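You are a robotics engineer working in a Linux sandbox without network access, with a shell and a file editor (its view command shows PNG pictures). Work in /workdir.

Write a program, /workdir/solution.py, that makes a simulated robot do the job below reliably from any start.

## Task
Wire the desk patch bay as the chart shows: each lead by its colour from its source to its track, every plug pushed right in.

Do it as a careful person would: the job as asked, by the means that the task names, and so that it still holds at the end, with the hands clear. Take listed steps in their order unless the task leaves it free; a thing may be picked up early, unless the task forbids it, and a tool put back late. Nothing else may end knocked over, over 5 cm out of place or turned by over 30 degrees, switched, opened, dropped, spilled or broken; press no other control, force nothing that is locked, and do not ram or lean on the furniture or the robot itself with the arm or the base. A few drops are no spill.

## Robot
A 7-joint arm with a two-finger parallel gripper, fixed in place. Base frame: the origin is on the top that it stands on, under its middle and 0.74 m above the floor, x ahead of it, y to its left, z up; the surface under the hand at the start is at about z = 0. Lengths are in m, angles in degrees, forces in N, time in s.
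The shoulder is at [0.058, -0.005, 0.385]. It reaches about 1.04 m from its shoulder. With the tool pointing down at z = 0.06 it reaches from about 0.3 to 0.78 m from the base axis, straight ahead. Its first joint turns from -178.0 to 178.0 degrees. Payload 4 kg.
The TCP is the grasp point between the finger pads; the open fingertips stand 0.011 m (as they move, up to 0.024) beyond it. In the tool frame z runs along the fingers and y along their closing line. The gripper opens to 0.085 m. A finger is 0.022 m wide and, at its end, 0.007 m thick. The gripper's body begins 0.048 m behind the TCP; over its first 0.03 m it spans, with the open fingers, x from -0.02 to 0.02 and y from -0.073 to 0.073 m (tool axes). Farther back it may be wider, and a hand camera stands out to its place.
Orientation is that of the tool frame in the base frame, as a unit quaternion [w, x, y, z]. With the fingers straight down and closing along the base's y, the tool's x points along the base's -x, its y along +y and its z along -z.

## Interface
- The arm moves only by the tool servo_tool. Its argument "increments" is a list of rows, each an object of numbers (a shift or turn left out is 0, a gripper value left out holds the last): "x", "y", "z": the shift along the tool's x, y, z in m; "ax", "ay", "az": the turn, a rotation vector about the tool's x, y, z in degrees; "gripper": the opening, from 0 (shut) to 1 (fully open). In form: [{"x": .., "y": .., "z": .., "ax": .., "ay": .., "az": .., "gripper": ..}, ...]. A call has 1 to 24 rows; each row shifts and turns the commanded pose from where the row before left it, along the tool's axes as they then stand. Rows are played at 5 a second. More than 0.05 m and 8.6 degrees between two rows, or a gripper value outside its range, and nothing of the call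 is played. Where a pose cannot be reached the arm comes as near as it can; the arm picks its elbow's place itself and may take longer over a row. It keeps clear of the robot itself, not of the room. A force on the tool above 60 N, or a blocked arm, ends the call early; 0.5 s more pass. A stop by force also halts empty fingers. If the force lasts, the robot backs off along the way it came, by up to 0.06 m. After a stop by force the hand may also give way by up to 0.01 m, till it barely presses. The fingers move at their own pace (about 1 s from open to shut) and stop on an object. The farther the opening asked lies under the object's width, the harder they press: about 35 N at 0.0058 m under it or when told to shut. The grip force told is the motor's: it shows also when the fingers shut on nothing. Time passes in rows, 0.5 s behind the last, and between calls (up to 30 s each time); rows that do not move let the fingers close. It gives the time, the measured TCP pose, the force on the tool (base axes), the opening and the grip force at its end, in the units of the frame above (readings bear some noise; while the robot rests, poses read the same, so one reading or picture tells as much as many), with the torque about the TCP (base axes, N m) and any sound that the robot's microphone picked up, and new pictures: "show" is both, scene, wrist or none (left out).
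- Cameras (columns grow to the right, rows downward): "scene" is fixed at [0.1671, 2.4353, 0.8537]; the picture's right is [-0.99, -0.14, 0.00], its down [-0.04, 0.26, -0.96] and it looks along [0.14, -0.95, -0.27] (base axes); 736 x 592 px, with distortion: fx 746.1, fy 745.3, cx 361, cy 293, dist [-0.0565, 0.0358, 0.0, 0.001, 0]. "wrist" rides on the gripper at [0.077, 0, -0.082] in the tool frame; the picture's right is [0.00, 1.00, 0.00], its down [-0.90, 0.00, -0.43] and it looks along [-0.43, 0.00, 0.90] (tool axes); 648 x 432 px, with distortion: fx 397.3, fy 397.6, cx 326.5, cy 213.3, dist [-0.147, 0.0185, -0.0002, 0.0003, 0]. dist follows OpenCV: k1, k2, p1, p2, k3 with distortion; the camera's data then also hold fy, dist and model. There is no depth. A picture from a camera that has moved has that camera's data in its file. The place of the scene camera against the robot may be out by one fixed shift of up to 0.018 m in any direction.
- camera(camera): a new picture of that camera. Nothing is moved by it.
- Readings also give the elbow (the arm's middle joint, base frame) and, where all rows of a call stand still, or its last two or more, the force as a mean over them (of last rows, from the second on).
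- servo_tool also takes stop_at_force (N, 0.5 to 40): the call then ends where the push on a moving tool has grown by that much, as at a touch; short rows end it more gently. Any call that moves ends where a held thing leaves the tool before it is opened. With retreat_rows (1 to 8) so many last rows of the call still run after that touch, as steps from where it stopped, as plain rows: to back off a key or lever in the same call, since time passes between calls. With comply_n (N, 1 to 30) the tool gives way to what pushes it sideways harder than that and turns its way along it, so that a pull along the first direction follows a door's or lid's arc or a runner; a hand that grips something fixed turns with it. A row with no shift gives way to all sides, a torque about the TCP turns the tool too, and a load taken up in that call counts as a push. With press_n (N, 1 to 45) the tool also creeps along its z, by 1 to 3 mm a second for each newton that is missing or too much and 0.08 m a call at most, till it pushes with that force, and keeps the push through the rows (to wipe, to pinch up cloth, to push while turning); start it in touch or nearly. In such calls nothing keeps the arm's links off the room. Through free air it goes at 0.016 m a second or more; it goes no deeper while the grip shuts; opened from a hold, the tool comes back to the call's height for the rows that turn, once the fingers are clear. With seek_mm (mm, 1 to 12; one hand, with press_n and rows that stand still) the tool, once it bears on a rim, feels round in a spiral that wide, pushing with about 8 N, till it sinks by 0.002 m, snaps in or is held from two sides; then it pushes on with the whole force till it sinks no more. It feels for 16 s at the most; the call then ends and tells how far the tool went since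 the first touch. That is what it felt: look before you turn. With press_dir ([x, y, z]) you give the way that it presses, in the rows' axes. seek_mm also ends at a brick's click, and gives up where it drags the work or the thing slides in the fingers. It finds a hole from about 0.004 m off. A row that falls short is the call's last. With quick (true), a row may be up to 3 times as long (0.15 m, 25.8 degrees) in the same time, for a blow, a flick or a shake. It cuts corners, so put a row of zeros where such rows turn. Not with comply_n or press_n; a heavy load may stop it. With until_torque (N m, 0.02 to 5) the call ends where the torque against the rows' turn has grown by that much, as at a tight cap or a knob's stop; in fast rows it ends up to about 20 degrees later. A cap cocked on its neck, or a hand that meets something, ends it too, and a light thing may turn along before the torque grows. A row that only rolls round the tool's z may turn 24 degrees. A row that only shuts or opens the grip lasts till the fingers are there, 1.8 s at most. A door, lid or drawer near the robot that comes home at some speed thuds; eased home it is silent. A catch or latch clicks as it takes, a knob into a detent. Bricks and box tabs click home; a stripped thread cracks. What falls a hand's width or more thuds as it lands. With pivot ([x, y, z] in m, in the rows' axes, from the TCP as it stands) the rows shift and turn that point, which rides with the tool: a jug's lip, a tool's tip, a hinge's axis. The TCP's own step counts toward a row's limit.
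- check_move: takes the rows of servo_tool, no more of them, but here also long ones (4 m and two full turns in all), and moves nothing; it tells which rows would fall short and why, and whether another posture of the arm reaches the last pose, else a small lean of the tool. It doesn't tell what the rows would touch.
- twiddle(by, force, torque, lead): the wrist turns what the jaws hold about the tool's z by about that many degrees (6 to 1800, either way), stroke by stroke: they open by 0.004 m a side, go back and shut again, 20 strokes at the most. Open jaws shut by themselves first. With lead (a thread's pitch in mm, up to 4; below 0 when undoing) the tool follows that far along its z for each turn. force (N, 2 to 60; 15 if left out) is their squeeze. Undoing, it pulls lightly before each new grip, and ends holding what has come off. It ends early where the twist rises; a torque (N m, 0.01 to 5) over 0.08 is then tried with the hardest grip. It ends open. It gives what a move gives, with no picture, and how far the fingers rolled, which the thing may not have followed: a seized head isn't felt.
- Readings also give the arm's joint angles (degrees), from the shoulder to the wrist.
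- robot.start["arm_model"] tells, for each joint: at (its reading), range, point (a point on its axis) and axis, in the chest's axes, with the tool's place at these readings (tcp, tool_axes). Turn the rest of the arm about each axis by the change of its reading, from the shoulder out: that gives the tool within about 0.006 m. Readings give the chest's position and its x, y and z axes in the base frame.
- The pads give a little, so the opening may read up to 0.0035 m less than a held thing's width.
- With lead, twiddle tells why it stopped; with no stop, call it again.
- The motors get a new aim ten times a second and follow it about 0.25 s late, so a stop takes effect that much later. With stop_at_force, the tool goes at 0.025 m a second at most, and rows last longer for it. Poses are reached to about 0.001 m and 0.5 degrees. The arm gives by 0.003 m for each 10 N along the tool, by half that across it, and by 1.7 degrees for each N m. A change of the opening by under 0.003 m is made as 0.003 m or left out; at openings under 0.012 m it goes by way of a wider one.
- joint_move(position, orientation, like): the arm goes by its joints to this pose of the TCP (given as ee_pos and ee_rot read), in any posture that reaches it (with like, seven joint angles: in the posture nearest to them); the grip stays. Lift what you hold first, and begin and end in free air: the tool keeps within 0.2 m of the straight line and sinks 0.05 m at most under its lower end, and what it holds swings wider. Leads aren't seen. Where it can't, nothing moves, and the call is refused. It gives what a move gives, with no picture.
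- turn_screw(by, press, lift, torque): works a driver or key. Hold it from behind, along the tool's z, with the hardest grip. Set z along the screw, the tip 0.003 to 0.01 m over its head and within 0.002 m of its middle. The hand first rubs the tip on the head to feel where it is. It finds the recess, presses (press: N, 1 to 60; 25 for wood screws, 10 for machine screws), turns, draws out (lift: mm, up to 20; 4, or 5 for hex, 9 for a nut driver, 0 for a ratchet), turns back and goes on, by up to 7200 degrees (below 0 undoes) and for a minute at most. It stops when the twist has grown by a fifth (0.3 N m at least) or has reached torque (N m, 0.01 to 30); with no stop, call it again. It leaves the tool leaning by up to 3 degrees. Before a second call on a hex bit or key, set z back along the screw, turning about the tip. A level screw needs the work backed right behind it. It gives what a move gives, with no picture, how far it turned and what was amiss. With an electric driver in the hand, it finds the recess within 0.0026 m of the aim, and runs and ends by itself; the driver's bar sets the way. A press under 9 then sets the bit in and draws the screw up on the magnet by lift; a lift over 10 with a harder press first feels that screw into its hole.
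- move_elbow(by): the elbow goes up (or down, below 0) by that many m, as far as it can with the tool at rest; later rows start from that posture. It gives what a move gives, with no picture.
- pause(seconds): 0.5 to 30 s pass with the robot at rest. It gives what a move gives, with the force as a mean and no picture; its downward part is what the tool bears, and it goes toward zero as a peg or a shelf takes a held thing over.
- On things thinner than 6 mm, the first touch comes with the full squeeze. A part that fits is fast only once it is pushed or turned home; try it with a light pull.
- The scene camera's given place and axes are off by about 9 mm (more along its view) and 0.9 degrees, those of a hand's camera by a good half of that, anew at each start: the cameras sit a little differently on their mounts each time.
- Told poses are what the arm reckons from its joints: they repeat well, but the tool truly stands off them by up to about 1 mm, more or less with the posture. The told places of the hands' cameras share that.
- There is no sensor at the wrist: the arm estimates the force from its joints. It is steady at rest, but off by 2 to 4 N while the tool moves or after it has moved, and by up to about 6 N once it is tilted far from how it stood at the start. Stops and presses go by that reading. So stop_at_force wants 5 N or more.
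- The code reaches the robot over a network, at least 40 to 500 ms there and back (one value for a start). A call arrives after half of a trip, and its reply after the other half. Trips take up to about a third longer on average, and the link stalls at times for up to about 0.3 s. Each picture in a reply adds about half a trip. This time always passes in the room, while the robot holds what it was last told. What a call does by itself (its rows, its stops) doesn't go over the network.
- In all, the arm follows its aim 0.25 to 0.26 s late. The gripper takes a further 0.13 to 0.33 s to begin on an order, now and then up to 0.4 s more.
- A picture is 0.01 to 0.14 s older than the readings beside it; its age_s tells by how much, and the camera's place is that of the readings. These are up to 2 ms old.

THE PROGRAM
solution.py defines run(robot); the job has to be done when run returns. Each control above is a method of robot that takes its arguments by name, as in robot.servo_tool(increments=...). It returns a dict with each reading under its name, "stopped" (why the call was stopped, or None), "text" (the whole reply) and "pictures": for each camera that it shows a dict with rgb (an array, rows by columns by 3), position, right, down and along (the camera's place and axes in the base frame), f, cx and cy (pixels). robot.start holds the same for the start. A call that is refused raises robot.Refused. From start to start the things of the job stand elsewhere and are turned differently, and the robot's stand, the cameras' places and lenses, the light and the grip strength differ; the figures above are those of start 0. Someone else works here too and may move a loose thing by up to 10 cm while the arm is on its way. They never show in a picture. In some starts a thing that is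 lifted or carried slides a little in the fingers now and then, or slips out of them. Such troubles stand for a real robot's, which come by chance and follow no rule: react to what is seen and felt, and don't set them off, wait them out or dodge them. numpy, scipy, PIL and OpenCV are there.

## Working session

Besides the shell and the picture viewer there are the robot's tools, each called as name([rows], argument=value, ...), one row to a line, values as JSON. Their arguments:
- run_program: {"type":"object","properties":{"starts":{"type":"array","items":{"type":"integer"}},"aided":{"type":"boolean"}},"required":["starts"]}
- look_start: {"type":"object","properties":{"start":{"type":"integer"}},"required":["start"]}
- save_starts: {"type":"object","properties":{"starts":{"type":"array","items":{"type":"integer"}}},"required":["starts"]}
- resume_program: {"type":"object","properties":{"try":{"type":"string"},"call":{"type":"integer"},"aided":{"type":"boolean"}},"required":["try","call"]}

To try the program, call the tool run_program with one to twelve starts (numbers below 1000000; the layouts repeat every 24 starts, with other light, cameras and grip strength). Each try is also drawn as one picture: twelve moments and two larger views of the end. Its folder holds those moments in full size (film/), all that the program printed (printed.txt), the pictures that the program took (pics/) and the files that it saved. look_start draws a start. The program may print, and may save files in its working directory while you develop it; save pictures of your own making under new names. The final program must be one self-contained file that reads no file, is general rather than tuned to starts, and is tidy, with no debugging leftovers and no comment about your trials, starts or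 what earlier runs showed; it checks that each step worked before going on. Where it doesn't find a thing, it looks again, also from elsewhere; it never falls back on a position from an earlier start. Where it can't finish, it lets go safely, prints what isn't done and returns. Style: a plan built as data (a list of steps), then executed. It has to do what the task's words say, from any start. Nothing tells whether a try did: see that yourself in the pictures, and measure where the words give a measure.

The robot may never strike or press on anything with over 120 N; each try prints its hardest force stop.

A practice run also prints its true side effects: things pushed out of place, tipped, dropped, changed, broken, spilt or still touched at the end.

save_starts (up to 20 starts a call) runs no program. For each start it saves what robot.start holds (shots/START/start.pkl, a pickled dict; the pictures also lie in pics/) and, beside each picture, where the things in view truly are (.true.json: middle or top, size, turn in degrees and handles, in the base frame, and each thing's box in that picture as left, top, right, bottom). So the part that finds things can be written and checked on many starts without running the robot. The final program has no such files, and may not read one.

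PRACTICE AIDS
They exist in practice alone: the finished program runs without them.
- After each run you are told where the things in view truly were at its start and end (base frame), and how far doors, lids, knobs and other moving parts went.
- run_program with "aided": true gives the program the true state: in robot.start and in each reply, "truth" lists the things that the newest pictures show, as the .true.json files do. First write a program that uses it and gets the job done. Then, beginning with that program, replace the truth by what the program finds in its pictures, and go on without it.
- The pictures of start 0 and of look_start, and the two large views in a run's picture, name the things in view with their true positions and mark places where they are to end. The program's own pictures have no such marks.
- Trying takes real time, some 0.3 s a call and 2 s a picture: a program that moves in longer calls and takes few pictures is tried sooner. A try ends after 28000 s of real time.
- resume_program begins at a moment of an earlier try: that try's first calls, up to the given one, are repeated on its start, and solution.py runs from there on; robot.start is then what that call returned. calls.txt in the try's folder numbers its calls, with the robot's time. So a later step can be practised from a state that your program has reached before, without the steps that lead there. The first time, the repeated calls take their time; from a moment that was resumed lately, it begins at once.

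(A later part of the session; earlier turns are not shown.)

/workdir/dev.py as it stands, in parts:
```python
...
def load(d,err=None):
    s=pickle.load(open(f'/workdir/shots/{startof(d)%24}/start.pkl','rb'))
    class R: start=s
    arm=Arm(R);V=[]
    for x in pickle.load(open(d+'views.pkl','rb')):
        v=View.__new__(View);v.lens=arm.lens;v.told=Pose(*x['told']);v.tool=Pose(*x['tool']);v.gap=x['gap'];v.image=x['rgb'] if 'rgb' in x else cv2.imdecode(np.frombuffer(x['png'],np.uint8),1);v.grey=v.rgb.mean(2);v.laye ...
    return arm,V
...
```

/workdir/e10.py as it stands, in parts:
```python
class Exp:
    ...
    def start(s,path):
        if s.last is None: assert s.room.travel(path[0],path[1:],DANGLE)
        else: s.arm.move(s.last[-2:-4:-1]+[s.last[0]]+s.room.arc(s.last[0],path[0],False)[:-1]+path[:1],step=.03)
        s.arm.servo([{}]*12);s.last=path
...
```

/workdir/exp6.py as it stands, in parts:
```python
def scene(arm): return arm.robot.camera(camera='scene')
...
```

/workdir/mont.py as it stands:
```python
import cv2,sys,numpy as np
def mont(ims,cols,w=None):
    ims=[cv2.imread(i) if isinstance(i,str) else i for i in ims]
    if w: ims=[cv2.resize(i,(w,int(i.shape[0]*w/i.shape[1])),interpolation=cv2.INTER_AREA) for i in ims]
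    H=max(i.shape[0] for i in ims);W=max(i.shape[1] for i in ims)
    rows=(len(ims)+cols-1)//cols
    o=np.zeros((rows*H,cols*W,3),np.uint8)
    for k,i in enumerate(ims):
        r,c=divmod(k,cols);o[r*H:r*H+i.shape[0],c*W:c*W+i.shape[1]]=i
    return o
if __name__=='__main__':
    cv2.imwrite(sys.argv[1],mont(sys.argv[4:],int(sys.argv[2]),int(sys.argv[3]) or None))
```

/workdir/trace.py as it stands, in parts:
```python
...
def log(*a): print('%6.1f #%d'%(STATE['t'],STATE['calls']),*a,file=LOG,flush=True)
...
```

View /workdir/runs/037_start18/film.png

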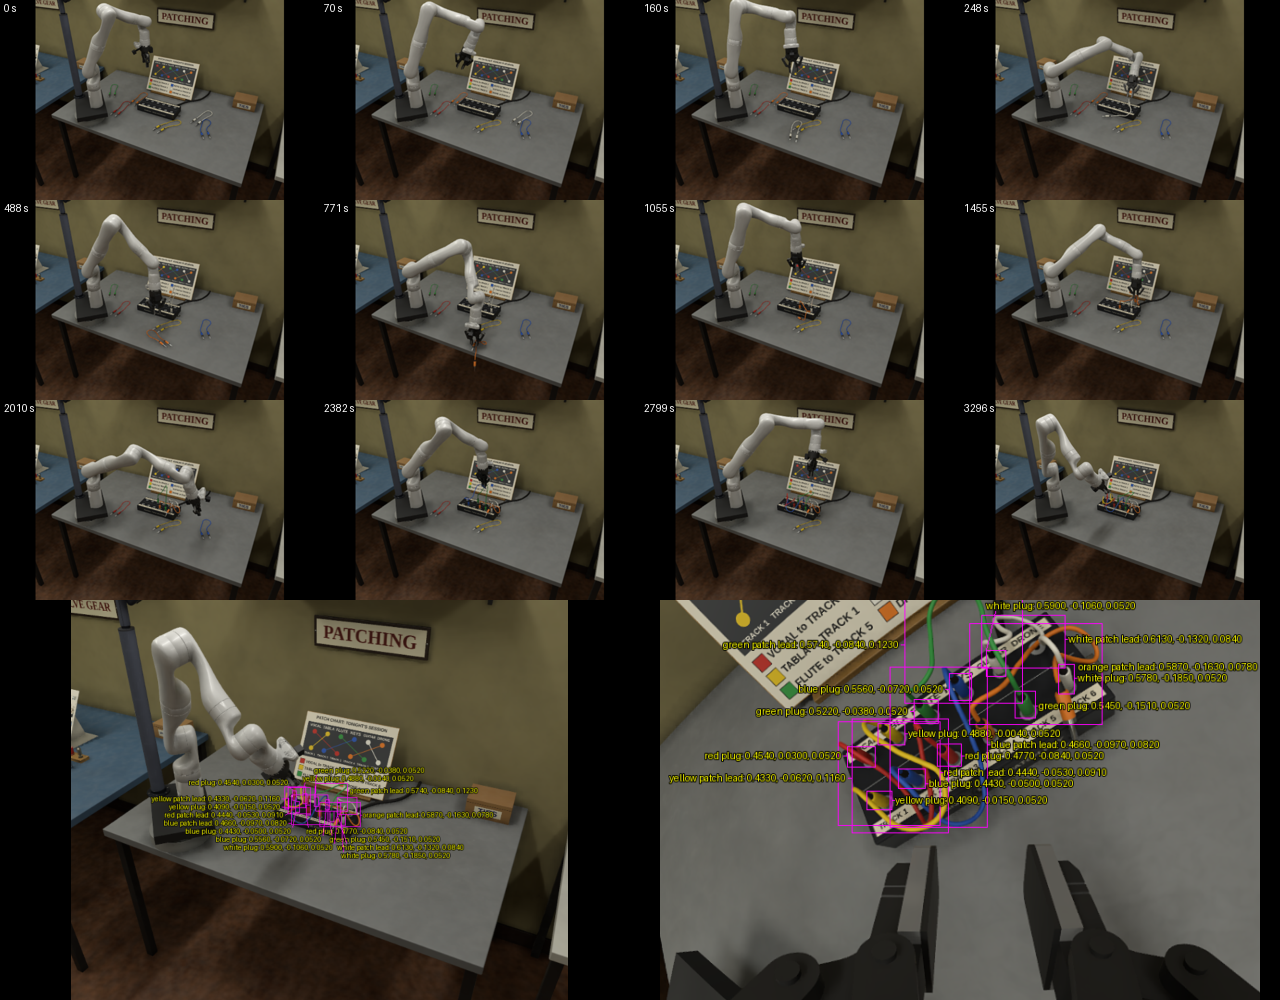

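```bash
cd /workdir && cat > lg.sh <<'E'
#!/bin/bash
# lg.sh start from to [width]
f=$(ls -d runs/*_start$1/log.txt | tail -1)
awk -v a=$2 -v b=$3 '{n=substr($2,2)+0; if (n>=a && n<=b) print}' $f | grep -v " view " | sed 's/np.float64//g' | cut -c8-${4:-200}
E
./lg.sh 6 945 993; echo; ./lg.sh 9 330 376; echo; ./lg.sh 12 590 644
```

```text
#947 plugs orange ['Plug([0.539  0.0681 0.0065] [ 0.4  -0.92 -0.  ] 0.89)err [44.8  4.1 -0.5] tilt 89/90', 'Plug([0.4917 0.0653 0.0065] [ 0.5  -0.87 -0.  ] 0.86)err [-1.4  1.8 -0.5] tilt 89/90'
#947 found orange (-0.009 -0.229 0.007 h113) (0.038 -0.226 0.007 h119)
#950 traced [('33333333332222223333333', 170), ('33333333333333333222222', -184)]
#950 > take orange Grip( a50 c0.1 Plug([0.539  0.0681 0.0065] [ 0.4  -0.92 -0.  ] 1.00)) [V183, V184, V185] [Pose([0.534 0.08  0.087] z[ 0.26 -0.59 -0.77])] 
#953 checked Plug([0.5397 0.067  0.0074] [ 0.39 -0.92 -0.05] 0.91) err [45.4  3.  -0.2] tilt 87/90
#955 checked Plug([0.5395 0.0659 0.0066] [ 0.36 -0.93 -0.01] 0.95) err [44.8  1.8 -0.5] tilt 89/90
#960 in hand Plug([-0.0028  0.0003  0.0244] [0.78 0.   0.62] 4.15) 0.0129 err [49.7 11.2 59.4] tilt 91/89
#960 to first None [(1.1, 288, 245, 124), (1.8, 288, 245, 159), (2.4, 288, 245, 159)] 1.0s
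#964 joint_move [20.8, 23.7, 22.8, 74.5, 34.8, 36.4, -55.5]
#965 REFUSED joint_move it found no way there; nothing moved
#966 REFUSED joint_move it found no way there; nothing moved
#967 REFUSED joint_move it found no way there; nothing moved
#968 REFUSED joint_move it found no way there; nothing moved
#969 REFUSED joint_move it found no way there; nothing moved
#970 REFUSED joint_move it found no way there; nothing moved
#971 REFUSED joint_move it found no way there; nothing moved
#972 REFUSED joint_move it found no way there; nothing moved
#973 REFUSED joint_move it found no way there; nothing moved
#973 travel failed Pose([0.326 0.094 0.374] z[-0.35  0.29 -0.89])
#974 REFUSED joint_move it found no way there; nothing moved
#975 REFUSED joint_move it found no way there; nothing moved
#976 REFUSED joint_move it found no way there; nothing moved
#977 REFUSED joint_move it found no way there; nothing moved
#978 REFUSED joint_move it found no way there; nothing moved
#979 REFUSED joint_move it found no way there; nothing moved
#980 REFUSED joint_move it found no way there; nothing moved
#981 REFUSED joint_move it found no way there; nothing moved
#982 REFUSED joint_move it found no way there; nothing moved
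#982 travel failed Pose([0.326 0.094 0.374] z[-0.35  0.29 -0.89])
#982 travel failed Pose([0.343 0.083 0.37 ] z[ 0.1  0.7 -0.7])
#982 ! first_end there is no way to the orange lead's first socket
#982 > put_down 
#983 lanes 143 [[Pose([0.723 0.13  0.38 ] z[ 0.62  0.17 -0.77]), Pose([0.723 0.13  0.33 ] z[ 0.62  0.17 -0.77]), Pose([0.598 0.096 0.03 ] z[ 0.62  0.17 -0.77])]] 2.3s
#993 > first_end orange 

#331 in hand Plug([-0.0042  0.0008  0.0251] [ 0.66 -0.    0.75] 4.31) 0.0129 
#331 to first None [(0.1, 255, 245, 126), (0.3, 265, 250, 126), (0.5, 255, 245, 126)] 0.7s
#334 joint_move [-51.5, 32.2, -29.0, 59.3, -117.6, -46.0, 89.2]
#335 REFUSED joint_move it found no way there; nothing moved
#336 REFUSED joint_move it found no way there; nothing moved
#337 REFUSED joint_move it found no way there; nothing moved
#338 REFUSED joint_move it found no way there; nothing moved
#339 REFUSED joint_move it found no way there; nothing moved
#340 REFUSED joint_move it found no way there; nothing moved
#341 REFUSED joint_move it found no way there; nothing moved
#342 REFUSED joint_move it found no way there; nothing moved
#343 REFUSED joint_move it found no way there; nothing moved
#343 travel failed Pose([ 0.335 -0.369  0.375] z[-0.51 -0.05 -0.86])
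#344 REFUSED joint_move it found no way there; nothing moved
#345 REFUSED joint_move it found no way there; nothing moved
#346 REFUSED joint_move it found no way there; nothing moved
#347 REFUSED joint_move it found no way there; nothing moved
#348 REFUSED joint_move it found no way there; nothing moved
#349 REFUSED joint_move it found no way there; nothing moved
#350 REFUSED joint_move it found no way there; nothing moved
#351 REFUSED joint_move it found no way there; nothing moved
#352 REFUSED joint_move it found no way there; nothing moved
#352 travel failed Pose([ 0.294 -0.334  0.375] z[-0.51  0.04 -0.86])
#353 REFUSED joint_move it found no way there; nothing moved
#354 REFUSED joint_move it found no way there; nothing moved
#355 REFUSED joint_move it found no way there; nothing moved
#356 REFUSED joint_move it found no way there; nothing moved
#357 REFUSED joint_move it found no way there; nothing moved
#358 REFUSED joint_move it found no way there; nothing moved
#359 REFUSED joint_move it found no way there; nothing moved
#360 REFUSED joint_move it found no way there; nothing moved
#361 REFUSED joint_move it found no way there; nothing moved
#361 travel failed Pose([ 0.341 -0.35   0.372] z[-0.63 -0.21 -0.75])
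#361 ! first_end there is no way to the orange lead's first socket
#361 > put_down 
#362 lanes 150 [[Pose([ 0.495 -0.464  0.379] z[ 0.2  -0.73 -0.65]), Pose([ 0.495 -0.464  0.329] z[ 0.2  -0.73 -0.65]), Pose([ 0.462 -0.338  0.029] z[ 0.2  -0.73 -0.65])]] 1.9s
#376 > first_end orange 

#590 REFUSED joint_move it found no way there; nothing moved
#591 REFUSED joint_move it found no way there; nothing moved
#592 REFUSED joint_move it found no way there; nothing moved
#593 REFUSED joint_move it found no way there; nothing moved
#594 REFUSED joint_move it found no way there; nothing moved
#595 REFUSED joint_move it found no way there; nothing moved
#596 REFUSED joint_move it found no way there; nothing moved
#597 REFUSED joint_move it found no way there; nothing moved
#598 REFUSED joint_move it found no way there; nothing moved
#599 REFUSED joint_move it found no way there; nothing moved
#600 REFUSED joint_move it found no way there; nothing moved
#601 REFUSED joint_move it found no way there; nothing moved
#602 REFUSED joint_move it found no way there; nothing moved
#602 travel failed Pose([0.044 0.325 0.376] z[-0.47  0.01 -0.88])
#603 REFUSED joint_move it found no way there; nothing moved
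#604 REFUSED joint_move it found no way there; nothing moved
#605 REFUSED joint_move it found no way there; nothing moved
#606 REFUSED joint_move it found no way there; nothing moved
#607 REFUSED joint_move it found no way there; nothing moved
#608 REFUSED joint_move it found no way there; nothing moved
#609 REFUSED joint_move it found no way there; nothing moved
#610 REFUSED joint_move it found no way there; nothing moved
#611 REFUSED joint_move it found no way there; nothing moved
#612 REFUSED joint_move it found no way there; nothing moved
#613 REFUSED joint_move it found no way there; nothing moved
#614 REFUSED joint_move it found no way there; nothing moved
#614 travel failed Pose([0.044 0.325 0.376] z[-0.47  0.01 -0.88])
#615 check: would fall short: row 3, 4, 5, 6, 7, 8 (row 3: the arm would meet the robot's body; short by 0.11 m and 15.0 d
#616 check: would fall short: row 3, 4, 5, 6, 7, 8 (row 3: the arm would meet the robot's body; short by 0.11 m and 15.0 d
#617 REFUSED joint_move it found no way there; nothing moved
#618 check: would fall short: row 3, 4, 5, 6, 7, 8 (row 3: the arm would meet the robot's body; short by 0.11 m and 15.0 d
#619 check: would fall short: row 3, 4, 5, 6, 7, 8 (row 3: the arm would meet the robot's body; short by 0.11 m and 15.0 d
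#620 REFUSED joint_move it found no way there; nothing moved
#621 REFUSED joint_move it found no way there; nothing moved
#622 REFUSED joint_move it found no way there; nothing moved
#623 REFUSED joint_move it found no way there; nothing moved
#624 REFUSED joint_move it found no way there; nothing moved
#625 REFUSED joint_move it found no way there; nothing moved
#626 check: would fall short: row 3, 4, 5, 6, 7, 8 (row 3: the arm would meet the robot's body; short by 0.11 m and 15.0 d
#627 check: would fall short: row 3, 4, 5, 6, 7, 8 (row 3: the arm would meet the robot's body; short by 0.11 m and 15.0 d
#627 travel failed Pose([0.058 0.339 0.373] z[-0.65  0.06 -0.76])
#627 ! first_end there is no way to the blue lead's first socket
#627 > put_down 
#628 lanes 150 [[Pose([-0.038  0.636  0.378] z[-0.38  0.66 -0.64]), Pose([-0.038  0.636  0.328] z[-0.38  0.66 -0.64]), Pose([0.028 0.524 0.028] z[-0.38  0.66 -0.64])]] 1.9s
#644 > first_end blue 
```

```bash
cd /workdir && cat > t42.py <<'E'
import glob,re,collections
C=collections.Counter()
for f in sorted(glob.glob('runs/03[3-7]_start*/log.txt')):
    hold=False;seq=''
    for l in open(f):
        if 'to first' in l: hold=True
        if '> insert' in l or '> put_down' in l or '> first_end' in l: 
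            if hold and seq: print(f[5:17],seq)
            hold=False;seq=''
        if 'joint_move' in l:
            ok='REFUSED' not in l;C[hold,ok]+=1
            if hold: seq+=(' '+re.search(r'\[.*',l)[0] if ok else 'x')
print(C)
E
python3 t42.py | cut -c1-420; grep -h REFUSED runs/03*/log.txt | cut -d' ' -f3- | sed 's/#[0-9]*//' | sort | uniq -c
```

```text
035_start0/l  [37.6, 24.1, 43.0, 73.3, 118.7, -39.8, -146.0]xxx [37.0, 24.8, 45.4, 73.4, 128.4, -52.1, -106.1] [37.4, 25.8, 49.2, 73.2, 138.6, -64.9, -66.7] [36.7, 26.4, 51.2, 73.4, 148.5, -77.1, -26.9] [36.8, 27.7, 55.4, 73.0, 157.5, -90.5, 13.5]
035_start0/l  [30.7, 24.8, 35.4, 71.7, 165.8, -85.1, -75.9] [33.9, 26.3, 45.9, 72.5, 161.3, -87.8, -40.5] [36.9, 27.6, 55.3, 73.2, 157.7, -90.3, -6.3]
035_start0/l  [-26.3, 17.4, -10.8, 78.0, 3.1, 82.1, 53.3] [3.3, 20.2, -1.7, 73.5, 0.5, 86.1, 4.3]
035_start1/l  [-60.7, 37.1, -43.6, 54.0, -110.4, -47.2, 140.8]xxx [-64.0, 34.4, -45.3, 58.9, -123.1, -57.5, 103.0] [-68.6, 32.4, -49.9, 63.8, -134.0, -68.6, 65.1] [-71.7, 29.8, -51.8, 68.3, -146.5, -79.5, 28.2] [-74.7, 27.2, -53.6, 73.1, -158.4, -90.3, -9.4]
035_start1/l  [-23.5, 19.9, -34.9, 77.6, 11.9, 83.5, 153.6] [-68.2, 23.9, -40.3, 73.3, 15.2, 88.0, 153.4]
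035_start1/l  [-42.6, 20.3, 0.7, 73.4, -0.3, 86.4, -13.7]
035_start10/  [-24.8, 24.6, -40.3, 73.3, -118.8, -38.4, 140.8]xxx [-26.4, 25.5, -44.4, 73.0, -128.2, -51.9, 103.1] [-28.3, 26.4, -48.7, 73.0, -137.8, -65.1, 65.3] [-29.7, 27.1, -52.0, 72.7, -147.8, -78.0, 27.7] [-31.5, 27.3, -55.3, 73.3, -157.9, -90.3, -9.6]
035_start10/  [-8.9, 33.3, -29.9, 57.5, -116.9, -47.0, 98.4]xxxxxxxxxxxxxxxxxxxxxxxxxxx
035_start10/  [61.1, 15.6, -8.6, 81.3, 3.3, 80.4, -106.3] [45.1, 17.4, -17.1, 80.2, 6.7, 81.6, -62.8] [30.3, 19.4, -23.8, 78.9, 9.3, 83.3, -18.7] [15.6, 21.3, -30.9, 77.4, 12.5, 85.2, 25.3] [-0.1, 23.2, -38.7, 76.0, 15.4, 86.8, 69.2] [-16.2, 25.5, -47.9, 74.7, 19.4, 88.6, 112.5] [-32.0, 27.8, -56.6, 73.4, 22.9, 90.4, 156.0]
035_start2/l  [-68.7, 26.4, -42.1, 71.3, -116.9, -39.7, 135.0]xxx [-70.2, 26.6, -45.0, 71.5, -128.0, -52.3, 97.1] [-72.0, 27.1, -49.0, 72.1, -137.0, -65.3, 57.0] [-73.8, 27.2, -52.0, 72.9, -147.7, -77.2, 18.7] [-75.2, 27.2, -54.9, 73.3, -158.0, -90.1, -20.1]
035_start2/l  [-4.0, 20.2, -38.6, 78.9, 13.4, 83.0, 135.9] [-39.6, 23.6, -46.6, 76.2, 17.7, 86.5, 147.0] [-75.5, 27.3, -55.2, 73.3, 22.1, 90.1, 158.3]
035_start2/l  [-59.3, 20.4, -27.9, 78.1, 11.3, 84.3, 123.9] [-75.0, 27.3, -54.9, 73.3, 22.2, 90.4, 162.2]
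035_start7/l  [26.8, 17.8, -16.0, 80.8, 3.4, 80.5, 53.2] [38.0, 19.8, -2.6, 79.4, -1.6, 82.3, 8.1] [49.5, 21.9, 11.0, 77.6, -6.4, 84.6, -37.2] [60.8, 23.5, 24.3, 76.2, -11.3, 86.3, -82.3] [73.9, 25.4, 40.3, 74.8, -17.1, 88.3, -126.7] [86.6, 27.8, 55.9, 73.1, -22.6, 90.6, -171.4]
035_start7/l  [41.2, 32.9, -28.9, 59.5, 20.0, 92.3, 5.1] [53.0, 20.4, -0.9, 73.4, 0.1, 86.3, -1.9]
035_start7/l  [7.8, 17.6, 34.5, 80.0, -10.7, 82.2, -138.1] [43.0, 20.4, 36.3, 76.8, -12.3, 84.9, -141.3] [79.4, 24.1, 41.5, 73.3, -16.0, 88.4, -142.2]
035_start7/l  [49.1, 26.4, -18.5, 79.2, 48.4, 35.6, 28.4]xxxxxxxxx
035_start7/l  [-28.0, 18.8, -32.4, 80.6, -33.1, 35.0, 132.6]xxxxxxxxx
035_start8/l  [-67.7, 33.5, -50.1, 79.1, 37.8, 89.5, 173.3] [-19.8, 31.2, -14.2, 77.3, 37.5, 89.3, 173.7] [26.7, 29.3, 18.9, 75.2, 38.3, 89.8, 173.3] [75.8, 27.8, 56.4, 73.3, 37.3, 89.3, 174.1] [74.2, 26.5, 52.5, 73.7, 30.8, 90.0, 125.0] [76.3, 28.0, 57.5, 73.4, 19.5, 89.4, 80.0] [74.5, 26.8, 53.2, 73.5, 13.4, 89.8, 30.6] [74.6, 27.0, 53.8, 73.4, 4.2, 89.8, -16.3] [75.1, 27.4, 55.0, 73.4, -4.9, 89.9, -63.1] [76.5, 28
035_start8/l  [64.3, 28.5, 30.1, 64.5, 120.0, -44.6, -93.5]xxxxxxxxxxxxxxxxxxxxxxxxxxx
035_start8/l  [52.2, 24.8, 30.5, 70.0, 121.0, -43.1, -65.2]xxxxxxxxx
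035_start8/l  [-6.1, 18.4, -25.6, 79.0, 7.9, 81.6, 95.0] [17.7, 19.1, -13.4, 76.4, 4.1, 83.7, 52.4] [43.2, 20.1, 0.7, 73.6, -0.1, 86.1, 10.0]
037_start12/  [101.1, 44.4, 83.0, 92.5, -40.0, 103.3, -171.8]x [96.9, 49.0, 80.1, 83.1, -75.2, 72.5, -137.8] [85.5, 44.0, 44.5, 80.4, -95.6, 31.4, -109.4]xxx [91.8, 41.2, 46.2, 79.4, -53.3, 10.6, -89.2] [97.6, 38.3, 47.4, 77.8, -14.4, -9.2, -65.2] [101.8, 34.5, 45.1, 76.9, 29.0, -28.7, -43.2]xxxxxxxxxxxxxxx [89.5, 32.7, 17.6, 76.0, -17.7, -44.8, -34.8] [79.1, 31.1, -6.1, 75.2, -63.9, -59.6, -29.3] [68.9, 29.2, -29.9,
037_start12/  [47.3, 19.7, 46.9, 80.2, -11.6, 79.9, -174.0] [85.1, 23.8, 51.6, 76.6, -11.5, 79.9, -173.8]xxxxxxxxxxxxxxxxxxxxxxxxxxxxxxxx
037_start12/  [78.1, 39.0, -37.2, 53.6, -124.0, -64.6, 71.6] [83.9, 36.6, -25.4, 57.0, -100.4, -35.5, 28.2]xxxx [90.2, 35.2, -12.3, 59.6, -57.5, -44.7, 30.5] [96.9, 33.7, 1.8, 62.3, -14.5, -53.9, 32.0]xxxxxxxxxxxxxxxxxxxxxxxxxxxxxxxx
037_start12/  [83.0, 31.7, -20.3, 61.3, -116.6, -87.9, 79.0] [90.2, 31.0, -6.4, 63.4, -71.4, -87.8, 66.5] [96.3, 30.3, 5.0, 65.4, -25.2, -88.6, 54.6]xxxxxxxxxxxxxxxxxxxxxxxxxxxxxxxxxxxxxx
037_start12/  [80.4, 24.7, -13.2, 79.7, 45.7, 34.6, -80.7]xxxxxxxxx [74.4, 25.7, -23.9, 78.2, 8.5, 9.8, -78.5] [70.4, 26.1, -31.4, 77.2, -35.3, -15.6, -70.6] [66.9, 26.3, -38.2, 75.6, -77.2, -39.9, -65.4] [62.0, 27.0, -47.2, 74.2, -117.3, -65.4, -60.8] [56.4, 27.9, -57.3, 73.6, -157.0, -90.2, -56.6]
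037_start12/ xxxx [86.6, 25.3, -5.3, 74.9, 46.9, 37.3, 94.5]xxxxxxxxxxxxxxxxxxxxx [78.9, 26.1, -18.3, 74.6, 11.3, 11.7, 64.0] [74.7, 26.4, -25.9, 74.2, -34.6, -13.9, 41.7] [69.9, 26.5, -34.4, 73.8, -76.2, -39.0, 15.1] [63.8, 26.9, -44.6, 73.4, -117.4, -64.5, -10.7] [57.3, 27.9, -56.2, 73.0, -157.2, -90.7, -38.1]
037_start13/  [53.9, 20.7, 49.1, 80.5, -16.8, 83.6, -141.5] [90.3, 26.1, 57.8, 76.8, -22.7, 88.3, -155.6]xxxxxxxxxxxxxxxxxxxxxxxx
037_start13/  [86.6, 35.5, -15.2, 59.7, 11.4, 91.4, -28.9] [99.8, 34.0, 12.0, 64.5, -1.9, 91.7, -75.6]xxxxxxxxxx
037_start13/ xxxxxxxxxxxx
037_start13/ xxxxxxxxxxxxxxxxxxxxxxxxxxxxx
037_start13/  [75.5, 25.6, -31.3, 78.3, 56.4, 39.2, 13.2]xxxxxxxxx [86.2, 26.4, -11.4, 76.9, 38.1, 52.6, -30.9]xxxxxxxxx
037_start15/  [97.9, 34.8, 28.9, 52.8, 116.4, -49.5, -99.9]xxxxxxxxxxxxxxxxxxxxxxxxxxx
037_start15/  [-29.0, 31.5, -60.7, 80.6, 26.2, 87.5, 120.4] [-3.1, 30.6, -40.2, 79.5, 17.6, 87.8, 74.3] [21.7, 30.2, -21.7, 78.2, 9.9, 88.4, 27.7] [46.3, 29.7, -3.1, 76.9, 1.9, 89.0, -18.5] [71.4, 28.8, 15.7, 75.8, -5.8, 89.3, -65.3] [96.7, 28.1, 35.1, 74.6, -13.9, 89.7, -111.6]xxxxxx
037_start15/  [99.5, 33.8, 12.9, 52.6, -5.9, 90.5, 29.0]xxxxxxxxxxxx
037_start18/  [-42.2, 20.3, 0.6, 73.2, -0.1, 86.4, -23.2]
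037_start18/  [63.9, 15.0, 17.2, 82.5, -3.9, 80.1, -120.9] [41.2, 16.3, 6.5, 81.1, -0.3, 81.1, -77.3] [20.7, 17.9, -1.2, 79.4, 2.4, 82.8, -32.8] [-1.8, 19.2, -11.2, 78.2, 5.4, 83.7, 11.3] [-23.0, 20.6, -19.6, 76.7, 8.3, 85.1, 56.2] [-44.2, 22.0, -28.2, 74.8, 11.1, 86.8, 100.6] [-67.4, 23.8, -39.6, 73.1, 14.9, 88.3, 144.1]
037_start20/  [-71.3, 25.3, -42.1, 72.4, -118.3, -39.8, 138.6]xxx [-72.3, 25.8, -45.3, 72.5, -128.4, -52.5, 100.8] [-73.4, 26.6, -49.0, 72.4, -138.1, -65.5, 62.8] [-73.9, 26.8, -51.3, 73.0, -148.1, -77.7, 24.7] [-75.1, 27.4, -55.0, 73.2, -157.9, -90.4, -13.0]
037_start20/  [-7.5, 18.2, -23.3, 78.2, 7.2, 82.4, 150.3] [-56.4, 21.2, -21.0, 73.4, 7.5, 86.7, 138.1]
037_start3/l  [-57.3, 23.7, -24.3, 72.4, -134.4, -46.4, 139.0] [-63.1, 25.8, -35.4, 72.6, -94.5, -11.3, 147.7]xxx [-52.4, 25.8, -17.1, 72.6, -52.5, -23.7, 127.6] [-46.4, 26.6, -6.6, 72.6, -11.1, -37.7, 111.5] [-35.9, 26.9, 11.4, 72.9, 31.1, -51.0, 91.2] [-28.5, 27.0, 24.3, 72.9, 73.9, -63.4, 73.1] [-19.8, 27.0, 39.0, 73.2, 116.5, -76.2, 53.6] [-10.0, 27.7, 56.2, 73.2, 157.2, -90.5, 35.4]
037_start3/l  [-13.4, 18.7, -26.3, 77.6, 8.5, 83.0, 151.9] [-56.5, 21.2, -21.0, 73.4, 7.6, 86.7, 138.8]
037_start4/l  [-1.0, 18.4, 34.5, 80.2, -11.9, 82.5, -151.0] [37.0, 23.2, 44.8, 76.5, -17.2, 86.7, -155.7] [76.1, 28.0, 57.0, 73.4, -23.4, 90.6, -159.6]
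037_start5/l  [2.0, 19.4, -17.0, 80.1, 3.5, 81.9, 41.3] [18.5, 21.7, 1.3, 78.9, -3.5, 84.0, -0.4] [32.2, 24.5, 15.6, 77.1, -9.4, 86.7, -43.3] [48.4, 26.8, 33.0, 75.8, -16.0, 88.7, -85.5] [64.2, 29.3, 50.4, 74.5, -22.8, 91.0, -127.3] [79.9, 31.6, 66.9, 73.2, -29.0, 93.0, -169.9]
037_start5/l  [55.7, 29.6, 31.0, 63.4, 118.5, -44.7, -89.8]xxxxxxxxxxxxxxxxxxxxxxxxxxx
037_start5/l  [44.8, 20.2, 2.2, 73.5, -0.5, 86.2, 12.1]
037_start6/l  [30.6, 15.7, 15.9, 81.8, -5.6, 80.3, 11.4] [32.6, 18.7, 24.7, 79.4, -9.4, 83.0, -34.3] [35.4, 21.5, 34.5, 77.4, -13.5, 85.3, -80.0] [38.7, 24.6, 45.4, 75.2, -18.0, 87.9, -125.2] [42.3, 27.8, 57.2, 73.6, -23.3, 90.3, -169.3]
037_start6/l  [20.8, 23.7, 22.8, 74.5, 34.8, 36.4, -55.5]xxxxxxxxxxxxxxxxxx
037_start6/l  [6.7, 30.8, -8.2, 63.1, 51.3, 42.7, -5.6]xxxxxxxxxxxxxxxxxx
037_start9/l  [-51.5, 32.2, -29.0, 59.3, -117.6, -46.0, 89.2]xxxxxxxxxxxxxxxxxxxxxxxxxxx
037_start9/l  [-58.1, 28.9, -33.7, 66.2, -118.0, -43.7, 92.2]xxxxxxxxxxxxxxxxxxxxxxxxxxx
037_start9/l  [-58.3, 28.8, -34.0, 66.5, -117.1, -43.9, 95.9]xxxxxxxxxxxxxxxxxxxxxxxxxxx
037_start9/l  [-24.8, 28.2, 34.6, 70.5, -18.2, 89.5, -8.8] [-42.3, 20.3, 1.3, 73.4, -0.6, 86.3, -18.1]
037_start9/l  [1.3, 17.5, -25.5, 79.7, 8.2, 81.4, 135.3] [-33.1, 20.4, -32.2, 76.6, 11.4, 84.6, 139.7] [-68.4, 24.1, -41.2, 73.3, 15.7, 88.3, 142.8]
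037_start9/l  [-29.3, 29.4, -70.1, 79.0, -15.5, 41.6, 122.5] [-44.2, 27.8, -63.5, 77.1, -60.7, -1.9, 74.9]xxxx [-59.8, 27.7, -59.5, 75.0, -18.9, 44.5, 121.5] [-75.7, 27.9, -56.0, 73.1, 22.7, 90.7, 169.1]
Counter({(False, False): 795, (True, False): 544, (False, True): 528, (True, True): 170})
    504  REFUSED joint_move it found no way there; nothing moved
    839 REFUSED joint_move it found no way there; nothing moved
      1 REFUSED servo_tool 46.0 is not a number from 1 to 45
      1 REFUSED servo_tool 46.3 is not a number from 1 to 45
```

```bash
cd /workdir && ./lg.sh 12 575 590; ./lg.sh 13 670 704 | uniq -f1 -c;  ./lg.sh 13 1105 1200 | uniq -f1 -c; python3 - <<'E'
import pickle
s=pickle.load(open('shots/12/start.pkl','rb'));print(s.keys());print(s['text'][:1500]);print(s['arm_model'])
E
```

```text
#575 checked Plug([ 0.2216 -0.0603  0.0077] [-0.89  0.45 -0.06] 0.92) err [-0.1 -1.   0.9] tilt 86/90
#577 checked Plug([ 0.2206 -0.0598  0.0065] [-0.89  0.45 -0.  ] 0.95) err [-1.1 -0.3  0.5] tilt 89/90
#582 in hand Plug([-0.004  -0.0007  0.0252] [0.66 0.01 0.75] 4.23) 0.0132 err [-0.2 -1.1 -0.4] tilt 91/90
#582 to first None [(1.5, 278, 255, 127), (2.1, 278, 255, 162), (2.2, 278, 255, 162)] 1.1s
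#588 joint_move [47.3, 19.7, 46.9, 80.2, -11.6, 79.9, -174.0]
#589 joint_move [85.1, 23.8, 51.6, 76.6, -11.5, 79.9, -173.8]
#590 REFUSED joint_move it found no way there; nothing moved
      1 #670 check: would fall short: row 2, 3, 4, 5 (row 2: the arm would meet the robot's body; short by 0.052 m and 4.0 degrees
      1 #671 check: would fall short: row 2, 3, 4, 5 (row 2: the arm would meet the robot's body; short by 0.03 m and 3.0 degrees;
      1 #672 check: would fall short: row 2, 3, 4, 5 (row 2: the arm would meet the robot's body; short by 0.017 m and 2.0 degrees
      5 #673 REFUSED joint_move it found no way there; nothing moved
      1 #678 check: would fall short: row 2, 3, 4, 5 (row 2: the arm would meet the robot's body; short by 0.052 m and 4.0 degrees
      1 #679 check: would fall short: row 2, 3, 4, 5 (row 2: the arm would meet the robot's body; short by 0.03 m and 3.0 degrees;
      1 #680 check: would fall short: row 2, 3, 4, 5 (row 2: the arm would meet the robot's body; short by 0.017 m and 2.0 degrees
      1 #680 travel failed Pose([0.059 0.343 0.373] z[-0.66  0.05 -0.75])
      9 #681 REFUSED joint_move it found no way there; nothing moved
      1 #689 travel failed Pose([0.046 0.329 0.377] z[-0.48  0.   -0.88])
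      1 #689 ! first_end there is no way to the blue lead's first socket
      1 #689 > put_down 
      1 #690 lanes 149 [[Pose([-0.035  0.64   0.378] z[-0.38  0.67 -0.64]), Pose([-0.035  0.64   0.328] z[-0.38  0.67 -0.64]), Pose([0.029 0.527 0.028] z[-0.38  0.67 -0.64])]] 2.5s
      1 #704 > first_end blue 
      1 #1105 in hand Plug([-0.004  -0.0011  0.0265] [ 0.72 -0.01  0.69] 4.57) 0.0128 
      1 #1105 to first None [(2.8, 258, 235, 162), (4.1, 258, 235, 162), (4.9, 258, 235, 127)] 1.4s
      1 #1108 fell short [  77.7   18.1  -17.3   94.7  173.3  -58.9 -114. ]
      2 #1109 REFUSED joint_move it found no way there; nothing moved
      1 #1113 fell short [  77.7   18.1  -17.2   94.7  173.3  -58.9 -114. ]
      2 #1114 REFUSED joint_move it found no way there; nothing moved
      1 #1118 fell short [  77.7   18.1  -17.3   94.7  173.3  -58.9 -114. ]
      2 #1119 REFUSED joint_move it found no way there; nothing moved
      1 #1120 travel failed Pose([0.051 0.334 0.377] z[-0.35 -0.09 -0.93])
      1 #1120 travel failed Pose([0.07  0.342 0.373] z[-0.58  0.36 -0.73])
      1 #1123 fell short [  77.7   18.1  -17.3   94.7  173.3  -58.9 -114. ]
      2 #1124 REFUSED joint_move it found no way there; nothing moved
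      1 #1128 fell short [  77.7   18.1  -17.3   94.7  173.3  -58.9 -114. ]
      2 #1129 REFUSED joint_move it found no way there; nothing moved
      1 #1133 fell short [  77.7   18.1  -17.2   94.7  173.3  -58.9 -114. ]
      2 #1134 REFUSED joint_move it found no way there; nothing moved
      1 #1135 travel failed Pose([0.051 0.334 0.377] z[-0.35 -0.09 -0.93])
      1 #1135 ! first_end there is no way to the orange lead's first socket
      1 #1135 > put_down 
      1 #1136 lanes 146 [[Pose([-0.036  0.682  0.379] z[-0.35  0.61 -0.71]), Pose([-0.036  0.682  0.329] z[-0.35  0.61 -0.71]), Pose([0.028 0.569 0.029] z[-0.35  0.61 -0.71])]] 2.7s
      1 #1139 fell short [  77.7   18.1  -17.2   94.7  173.3  -58.9 -114. ]
      4 #1140 REFUSED joint_move it found no way there; nothing moved
      1 #1146 fell short [  77.7   18.1  -17.3   94.7  173.3  -58.9 -114. ]
      4 #1147 REFUSED joint_move it found no way there; nothing moved
      1 #1153 fell short [  77.7   18.1  -17.2   94.7  173.3  -58.9 -114. ]
      2 #1154 REFUSED joint_move it found no way there; nothing moved
      1 #1155 travel failed Pose([-0.036  0.682  0.379] z[-0.35  0.61 -0.71])
      1 #1158 fell short [  77.7   18.1  -17.2   94.7  173.3  -58.9 -114. ]
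      4 #1159 REFUSED joint_move it found no way there; nothing moved
      1 #1165 fell short [  77.7   18.1  -17.3   94.7  173.3  -58.9 -114. ]
      4 #1166 REFUSED joint_move it found no way there; nothing moved
      1 #1172 fell short [  77.7   18.1  -17.3   94.7  173.3  -58.9 -114. ]
      2 #1173 REFUSED joint_move it found no way there; nothing moved
      1 #1174 travel failed Pose([-0.036  0.642  0.379] z[-0.35  0.61 -0.71])
      1 #1177 fell short [  77.7   18.1  -17.2   94.7  173.3  -58.9 -114. ]
      4 #1178 REFUSED joint_move it found no way there; nothing moved
      1 #1184 fell short [  77.7   18.1  -17.2   94.7  173.3  -58.9 -114. ]
      4 #1185 REFUSED joint_move it found no way there; nothing moved
      1 #1191 fell short [  77.7   18.1  -17.2   94.7  173.3  -58.9 -114. ]
      2 #1192 REFUSED joint_move it found no way there; nothing moved
      1 #1193 travel failed Pose([-0.066  0.682  0.379] z[-0.35  0.61 -0.71])
      1 #1196 fell short [  77.7   18.1  -17.3   94.7  173.3  -58.9 -114. ]
      4 #1197 REFUSED joint_move it found no way there; nothing moved
dict_keys(['stopped', 'text', 'time_s', 'ee_pos', 'ee_rot', 'wrist_force', 'ft_torque', 'finger_gap', 'grip_force', 'joint angles', 'elbow', 'chest position', 'chest axes', 'pictures', 'arm_model'])
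time_s: 0.0
ee_pos: [0.4937, 0.2274, 0.3012]
ee_rot: [0.0, -0.001, 1.0, 0.001]
wrist_force: [0.0, 0.0, 0.0]
ft_torque: [0.0, 0.0, 0.0]
finger_gap: 0.0851
grip_force: 0.0
joint angles: [8.9, 33.2, -30.2, 85.9, 17.5, 65.7, 137.8]
elbow: [0.286, 0.0287, 0.7388]
chest position: [-0.0, 0.0001, 0.3849]
chest axes: [[1.0, 0.0, 0.0], [0.0, 1.0, 0.0], [0.0, 0.0, 1.0]]
{'at': [8.87, 33.18, -30.22, 85.92, 17.52, 65.65, 137.84], 'range': [[-175.0, 175.0], [-126.0, 126.0], [-175.0, 175.0], [2.0, 145.0], [-175.0, 175.0], [-117.0, 117.0], [-175.0, 175.0]], 'point': [[0.06, 0.0, -0.1283], [0.0608, -0.0053, 0.0], [0.1756, 0.0061, 0.1761], [0.2858, 0.0289, 0.354], [0.4228, 0.1618, 0.2698], [0.494, 0.2269, 0.2262], [0.4938, 0.2272, 0.0587]], 'axis': [[0.0, 0.0, 1.0], [-0.1542, 0.988, 0.0], [-0.5407, -0.0844, -0.837], [-0.5494, 0.7888, 0.2754], [-0.6739, -0.6132, 0.4121], [-0.6726, 0.74, 0.0012], [0.0007, -0.001, 1.0]], 'slides': [False, False, False, False, False, False, False], 'tcp': [0.4937, 0.2273, -0.0833], 'tool_axes': [[-1.0, -0.0019, 0.0007], [-0.0019, 1.0, 0.001], [-0.0007, 0.001, -1.0]]}
```

View /workdir/runs/037_start13/film.png

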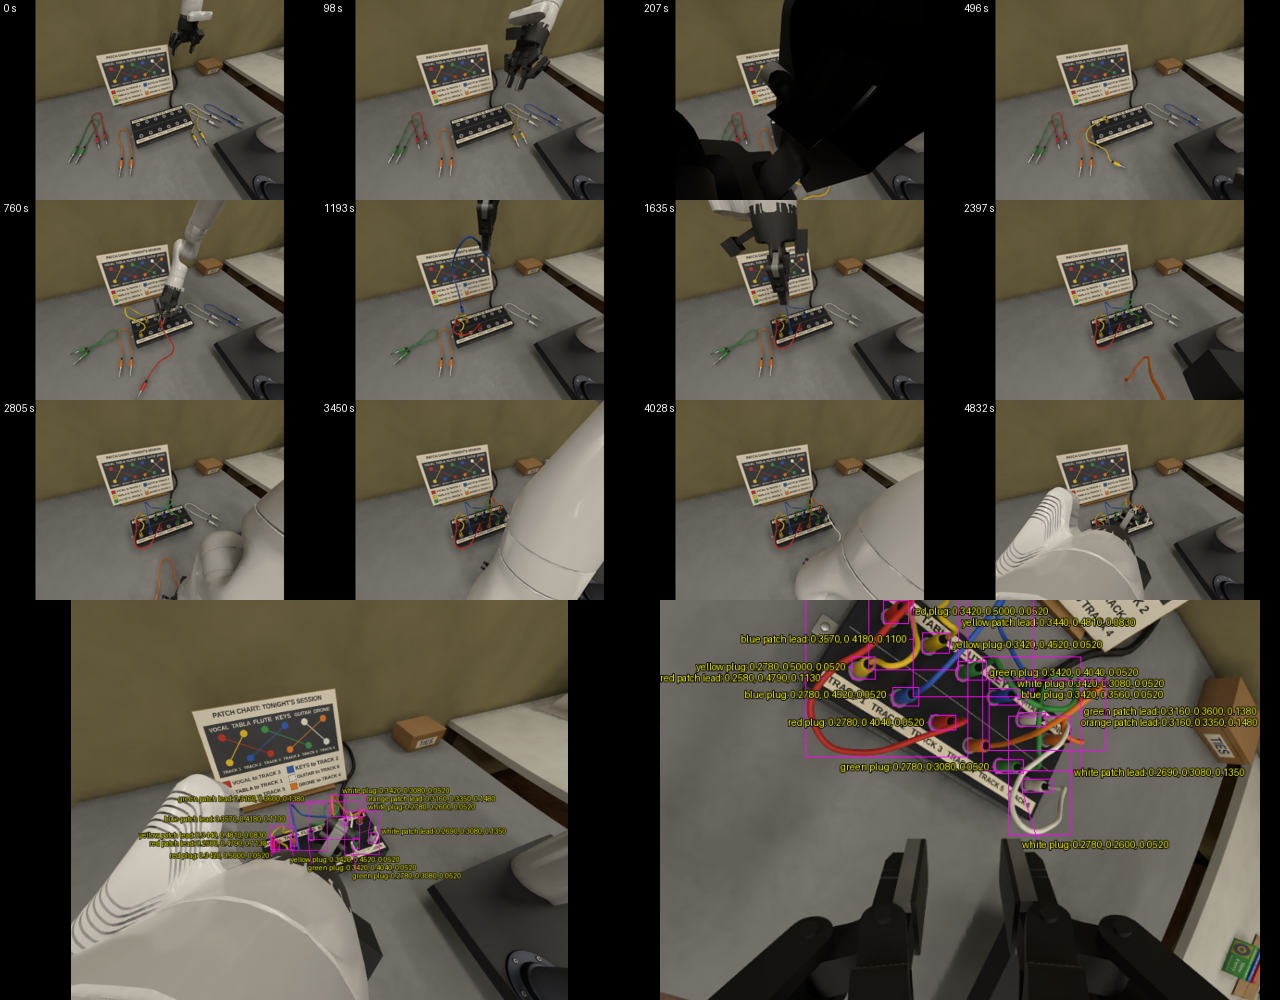

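```bash
cd /workdir && python3 - <<'E'
import pickle,json,glob,numpy as np
np.set_printoptions(precision=2,suppress=True)
for k in range(24):
    s=pickle.load(open(f'shots/{k}/start.pkl','rb'));p=s['pictures']['scene']
    T=json.load(open(glob.glob(f'shots/{k}/pics/*scene.true.json')[0]));T=T if isinstance(T,list) else T.get('things',T)
    b=[t for t in T if 'bay' in t['name'] and 'socket' not in t['name']]
    print(k,np.array(p['position']),np.array(p['along']),'bay',b and (b[0].get('centre') or b[0].get('top'),b[0].get('yaw')),s['chest position'])
E
ls runs/037_start6/film runs/037_start9/film | head -30
```

```text
0 [0.17 2.44 0.85] [ 0.14 -0.95 -0.27] bay [] [0.0002, 0.0, 0.3849]
1 [ 0.4  -0.49  0.69] [ 0.02  0.34 -0.94] bay [] [0.0002, 0.0001, 0.3848]
2 [ 0.06 -0.63  0.7 ] [ 0.3   0.75 -0.59] bay [] [0.0001, -0.0, 0.3848]
3 [-0.49 -1.89  1.39] [ 0.43  0.74 -0.52] bay [] [-0.0, -0.0, 0.3849]
4 [-1.56  1.71  1.45] [ 0.7  -0.55 -0.45] bay [] [0.0001, -0.0, 0.3848]
5 [-1.68  2.25  1.47] [ 0.66 -0.63 -0.4 ] bay [] [-0.0001, -0.0001, 0.3849]
6 [-0.15  1.03  1.23] [ 0.42 -0.63 -0.65] bay [] [-0.0001, 0.0001, 0.3848]
7 [-1.24  0.97  1.2 ] [ 0.81 -0.31 -0.5 ] bay [] [0.0001, -0.0, 0.3848]
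8 [-1.88  2.64  1.24] [ 0.66 -0.69 -0.29] bay [] [-0.0, 0.0, 0.3848]
9 [ 0.56 -0.92  1.53] [-0.05  0.49 -0.87] bay [] [-0.0, -0.0001, 0.3848]
10 [ 1.18 -1.2   1.04] [-0.39  0.77 -0.51] bay [] [-0.0, 0.0001, 0.3849]
11 [0.23 0.64 0.69] [ 0.27 -0.48 -0.83] bay [] [-0.0, -0.0001, 0.3848]
12 [0.39 0.65 0.53] [-0.25 -0.14 -0.96] bay [] [-0.0, 0.0001, 0.3849]
13 [0.07 0.49 0.53] [ 0.62 -0.23 -0.75] bay [] [0.0002, 0.0001, 0.3849]
14 [ 0.23 -0.48  0.69] [ 0.35  0.51 -0.79] bay [] [0.0001, 0.0001, 0.3848]
15 [0.39 0.65 0.69] [-0.27 -0.13 -0.95] bay [] [-0.0001, -0.0001, 0.3849]
16 [0.06 0.63 0.7 ] [ 0.48 -0.64 -0.6 ] bay [] [-0.0002, 0.0, 0.3848]
17 [-1.6   1.71  1.54] [ 0.69 -0.56 -0.46] bay [] [0.0, -0.0001, 0.3849]
18 [ 0.03 -1.59  1.12] [ 0.25  0.8  -0.54] bay [] [-0.0001, -0.0001, 0.3848]
19 [0.39 0.49 0.69] [-0.21 -0.17 -0.96] bay [] [0.0001, -0.0001, 0.3847]
20 [ 0.52 -0.97  1.43] [-0.02  0.56 -0.83] bay [] [-0.0001, -0.0002, 0.3848]
21 [0.4  0.5  0.69] [ 0.1  -0.06 -0.99] bay [] [-0.0, -0.0001, 0.3847]
22 [-0.18  0.89  1.17] [ 0.42 -0.62 -0.66] bay [] [0.0001, 0.0001, 0.3848]
23 [-1.51  1.92  1.58] [ 0.68 -0.57 -0.46] bay [] [-0.0001, -0.0001, 0.3848]
runs/037_start6/film:
00_0s.png
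01_74s.png
02_162s.png
03_319s.png
04_617s.png
05_854s.png
06_1321s.png
07_1837s.png
08_2399s.png
09_2799s.png
10_3267s.png
11_3742s.png

runs/037_start9/film:
00_0s.png
01_76s.png
02_165s.png
03_419s.png
04_724s.png
05_1002s.png
06_1386s.png
07_1909s.png
08_2472s.png
09_3043s.png
10_3553s.png
11_4100s.png
```

```bash
cd /workdir && python3 - <<'E'
import pickle,cv2,numpy as np
from mont import mont
ims=[]
for k in (0,3,4,7,8,10,17,18):
    s=pickle.load(open(f'shots/{k}/start.pkl','rb'));im=np.array(s['pictures']['scene']['rgb'],np.uint8)[...,::-1].copy();im=cv2.resize(im,(480,386));cv2.putText(im,str(k),(3,14),0,.5,(0,255,255),1);ims.append(im)
cv2.imwrite('v/a.png',mont(ims,4))
E
grep -h "check:" runs/03[5-7]*/log.txt | grep -c body; for f in runs/03[5-7]*/log.txt; do echo $f $(grep -c "robot's body" $f) $(grep -c "fell short \[" $f); done
```

```text
103
runs/035_start0/log.txt 0 0
runs/035_start1/log.txt 0 0
runs/035_start10/log.txt 0 0
runs/035_start2/log.txt 0 0
runs/035_start7/log.txt 0 0
runs/035_start8/log.txt 0 1
runs/037_start12/log.txt 25 2
runs/037_start13/log.txt 25 67
runs/037_start14/log.txt 0 0
runs/037_start15/log.txt 55 2
runs/037_start16/log.txt 0 0
runs/037_start18/log.txt 0 0
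runs/037_start20/log.txt 0 0
runs/037_start3/log.txt 0 0
runs/037_start4/log.txt 0 2
runs/037_start5/log.txt 0 0
runs/037_start6/log.txt 0 2
runs/037_start9/log.txt 0 0
```

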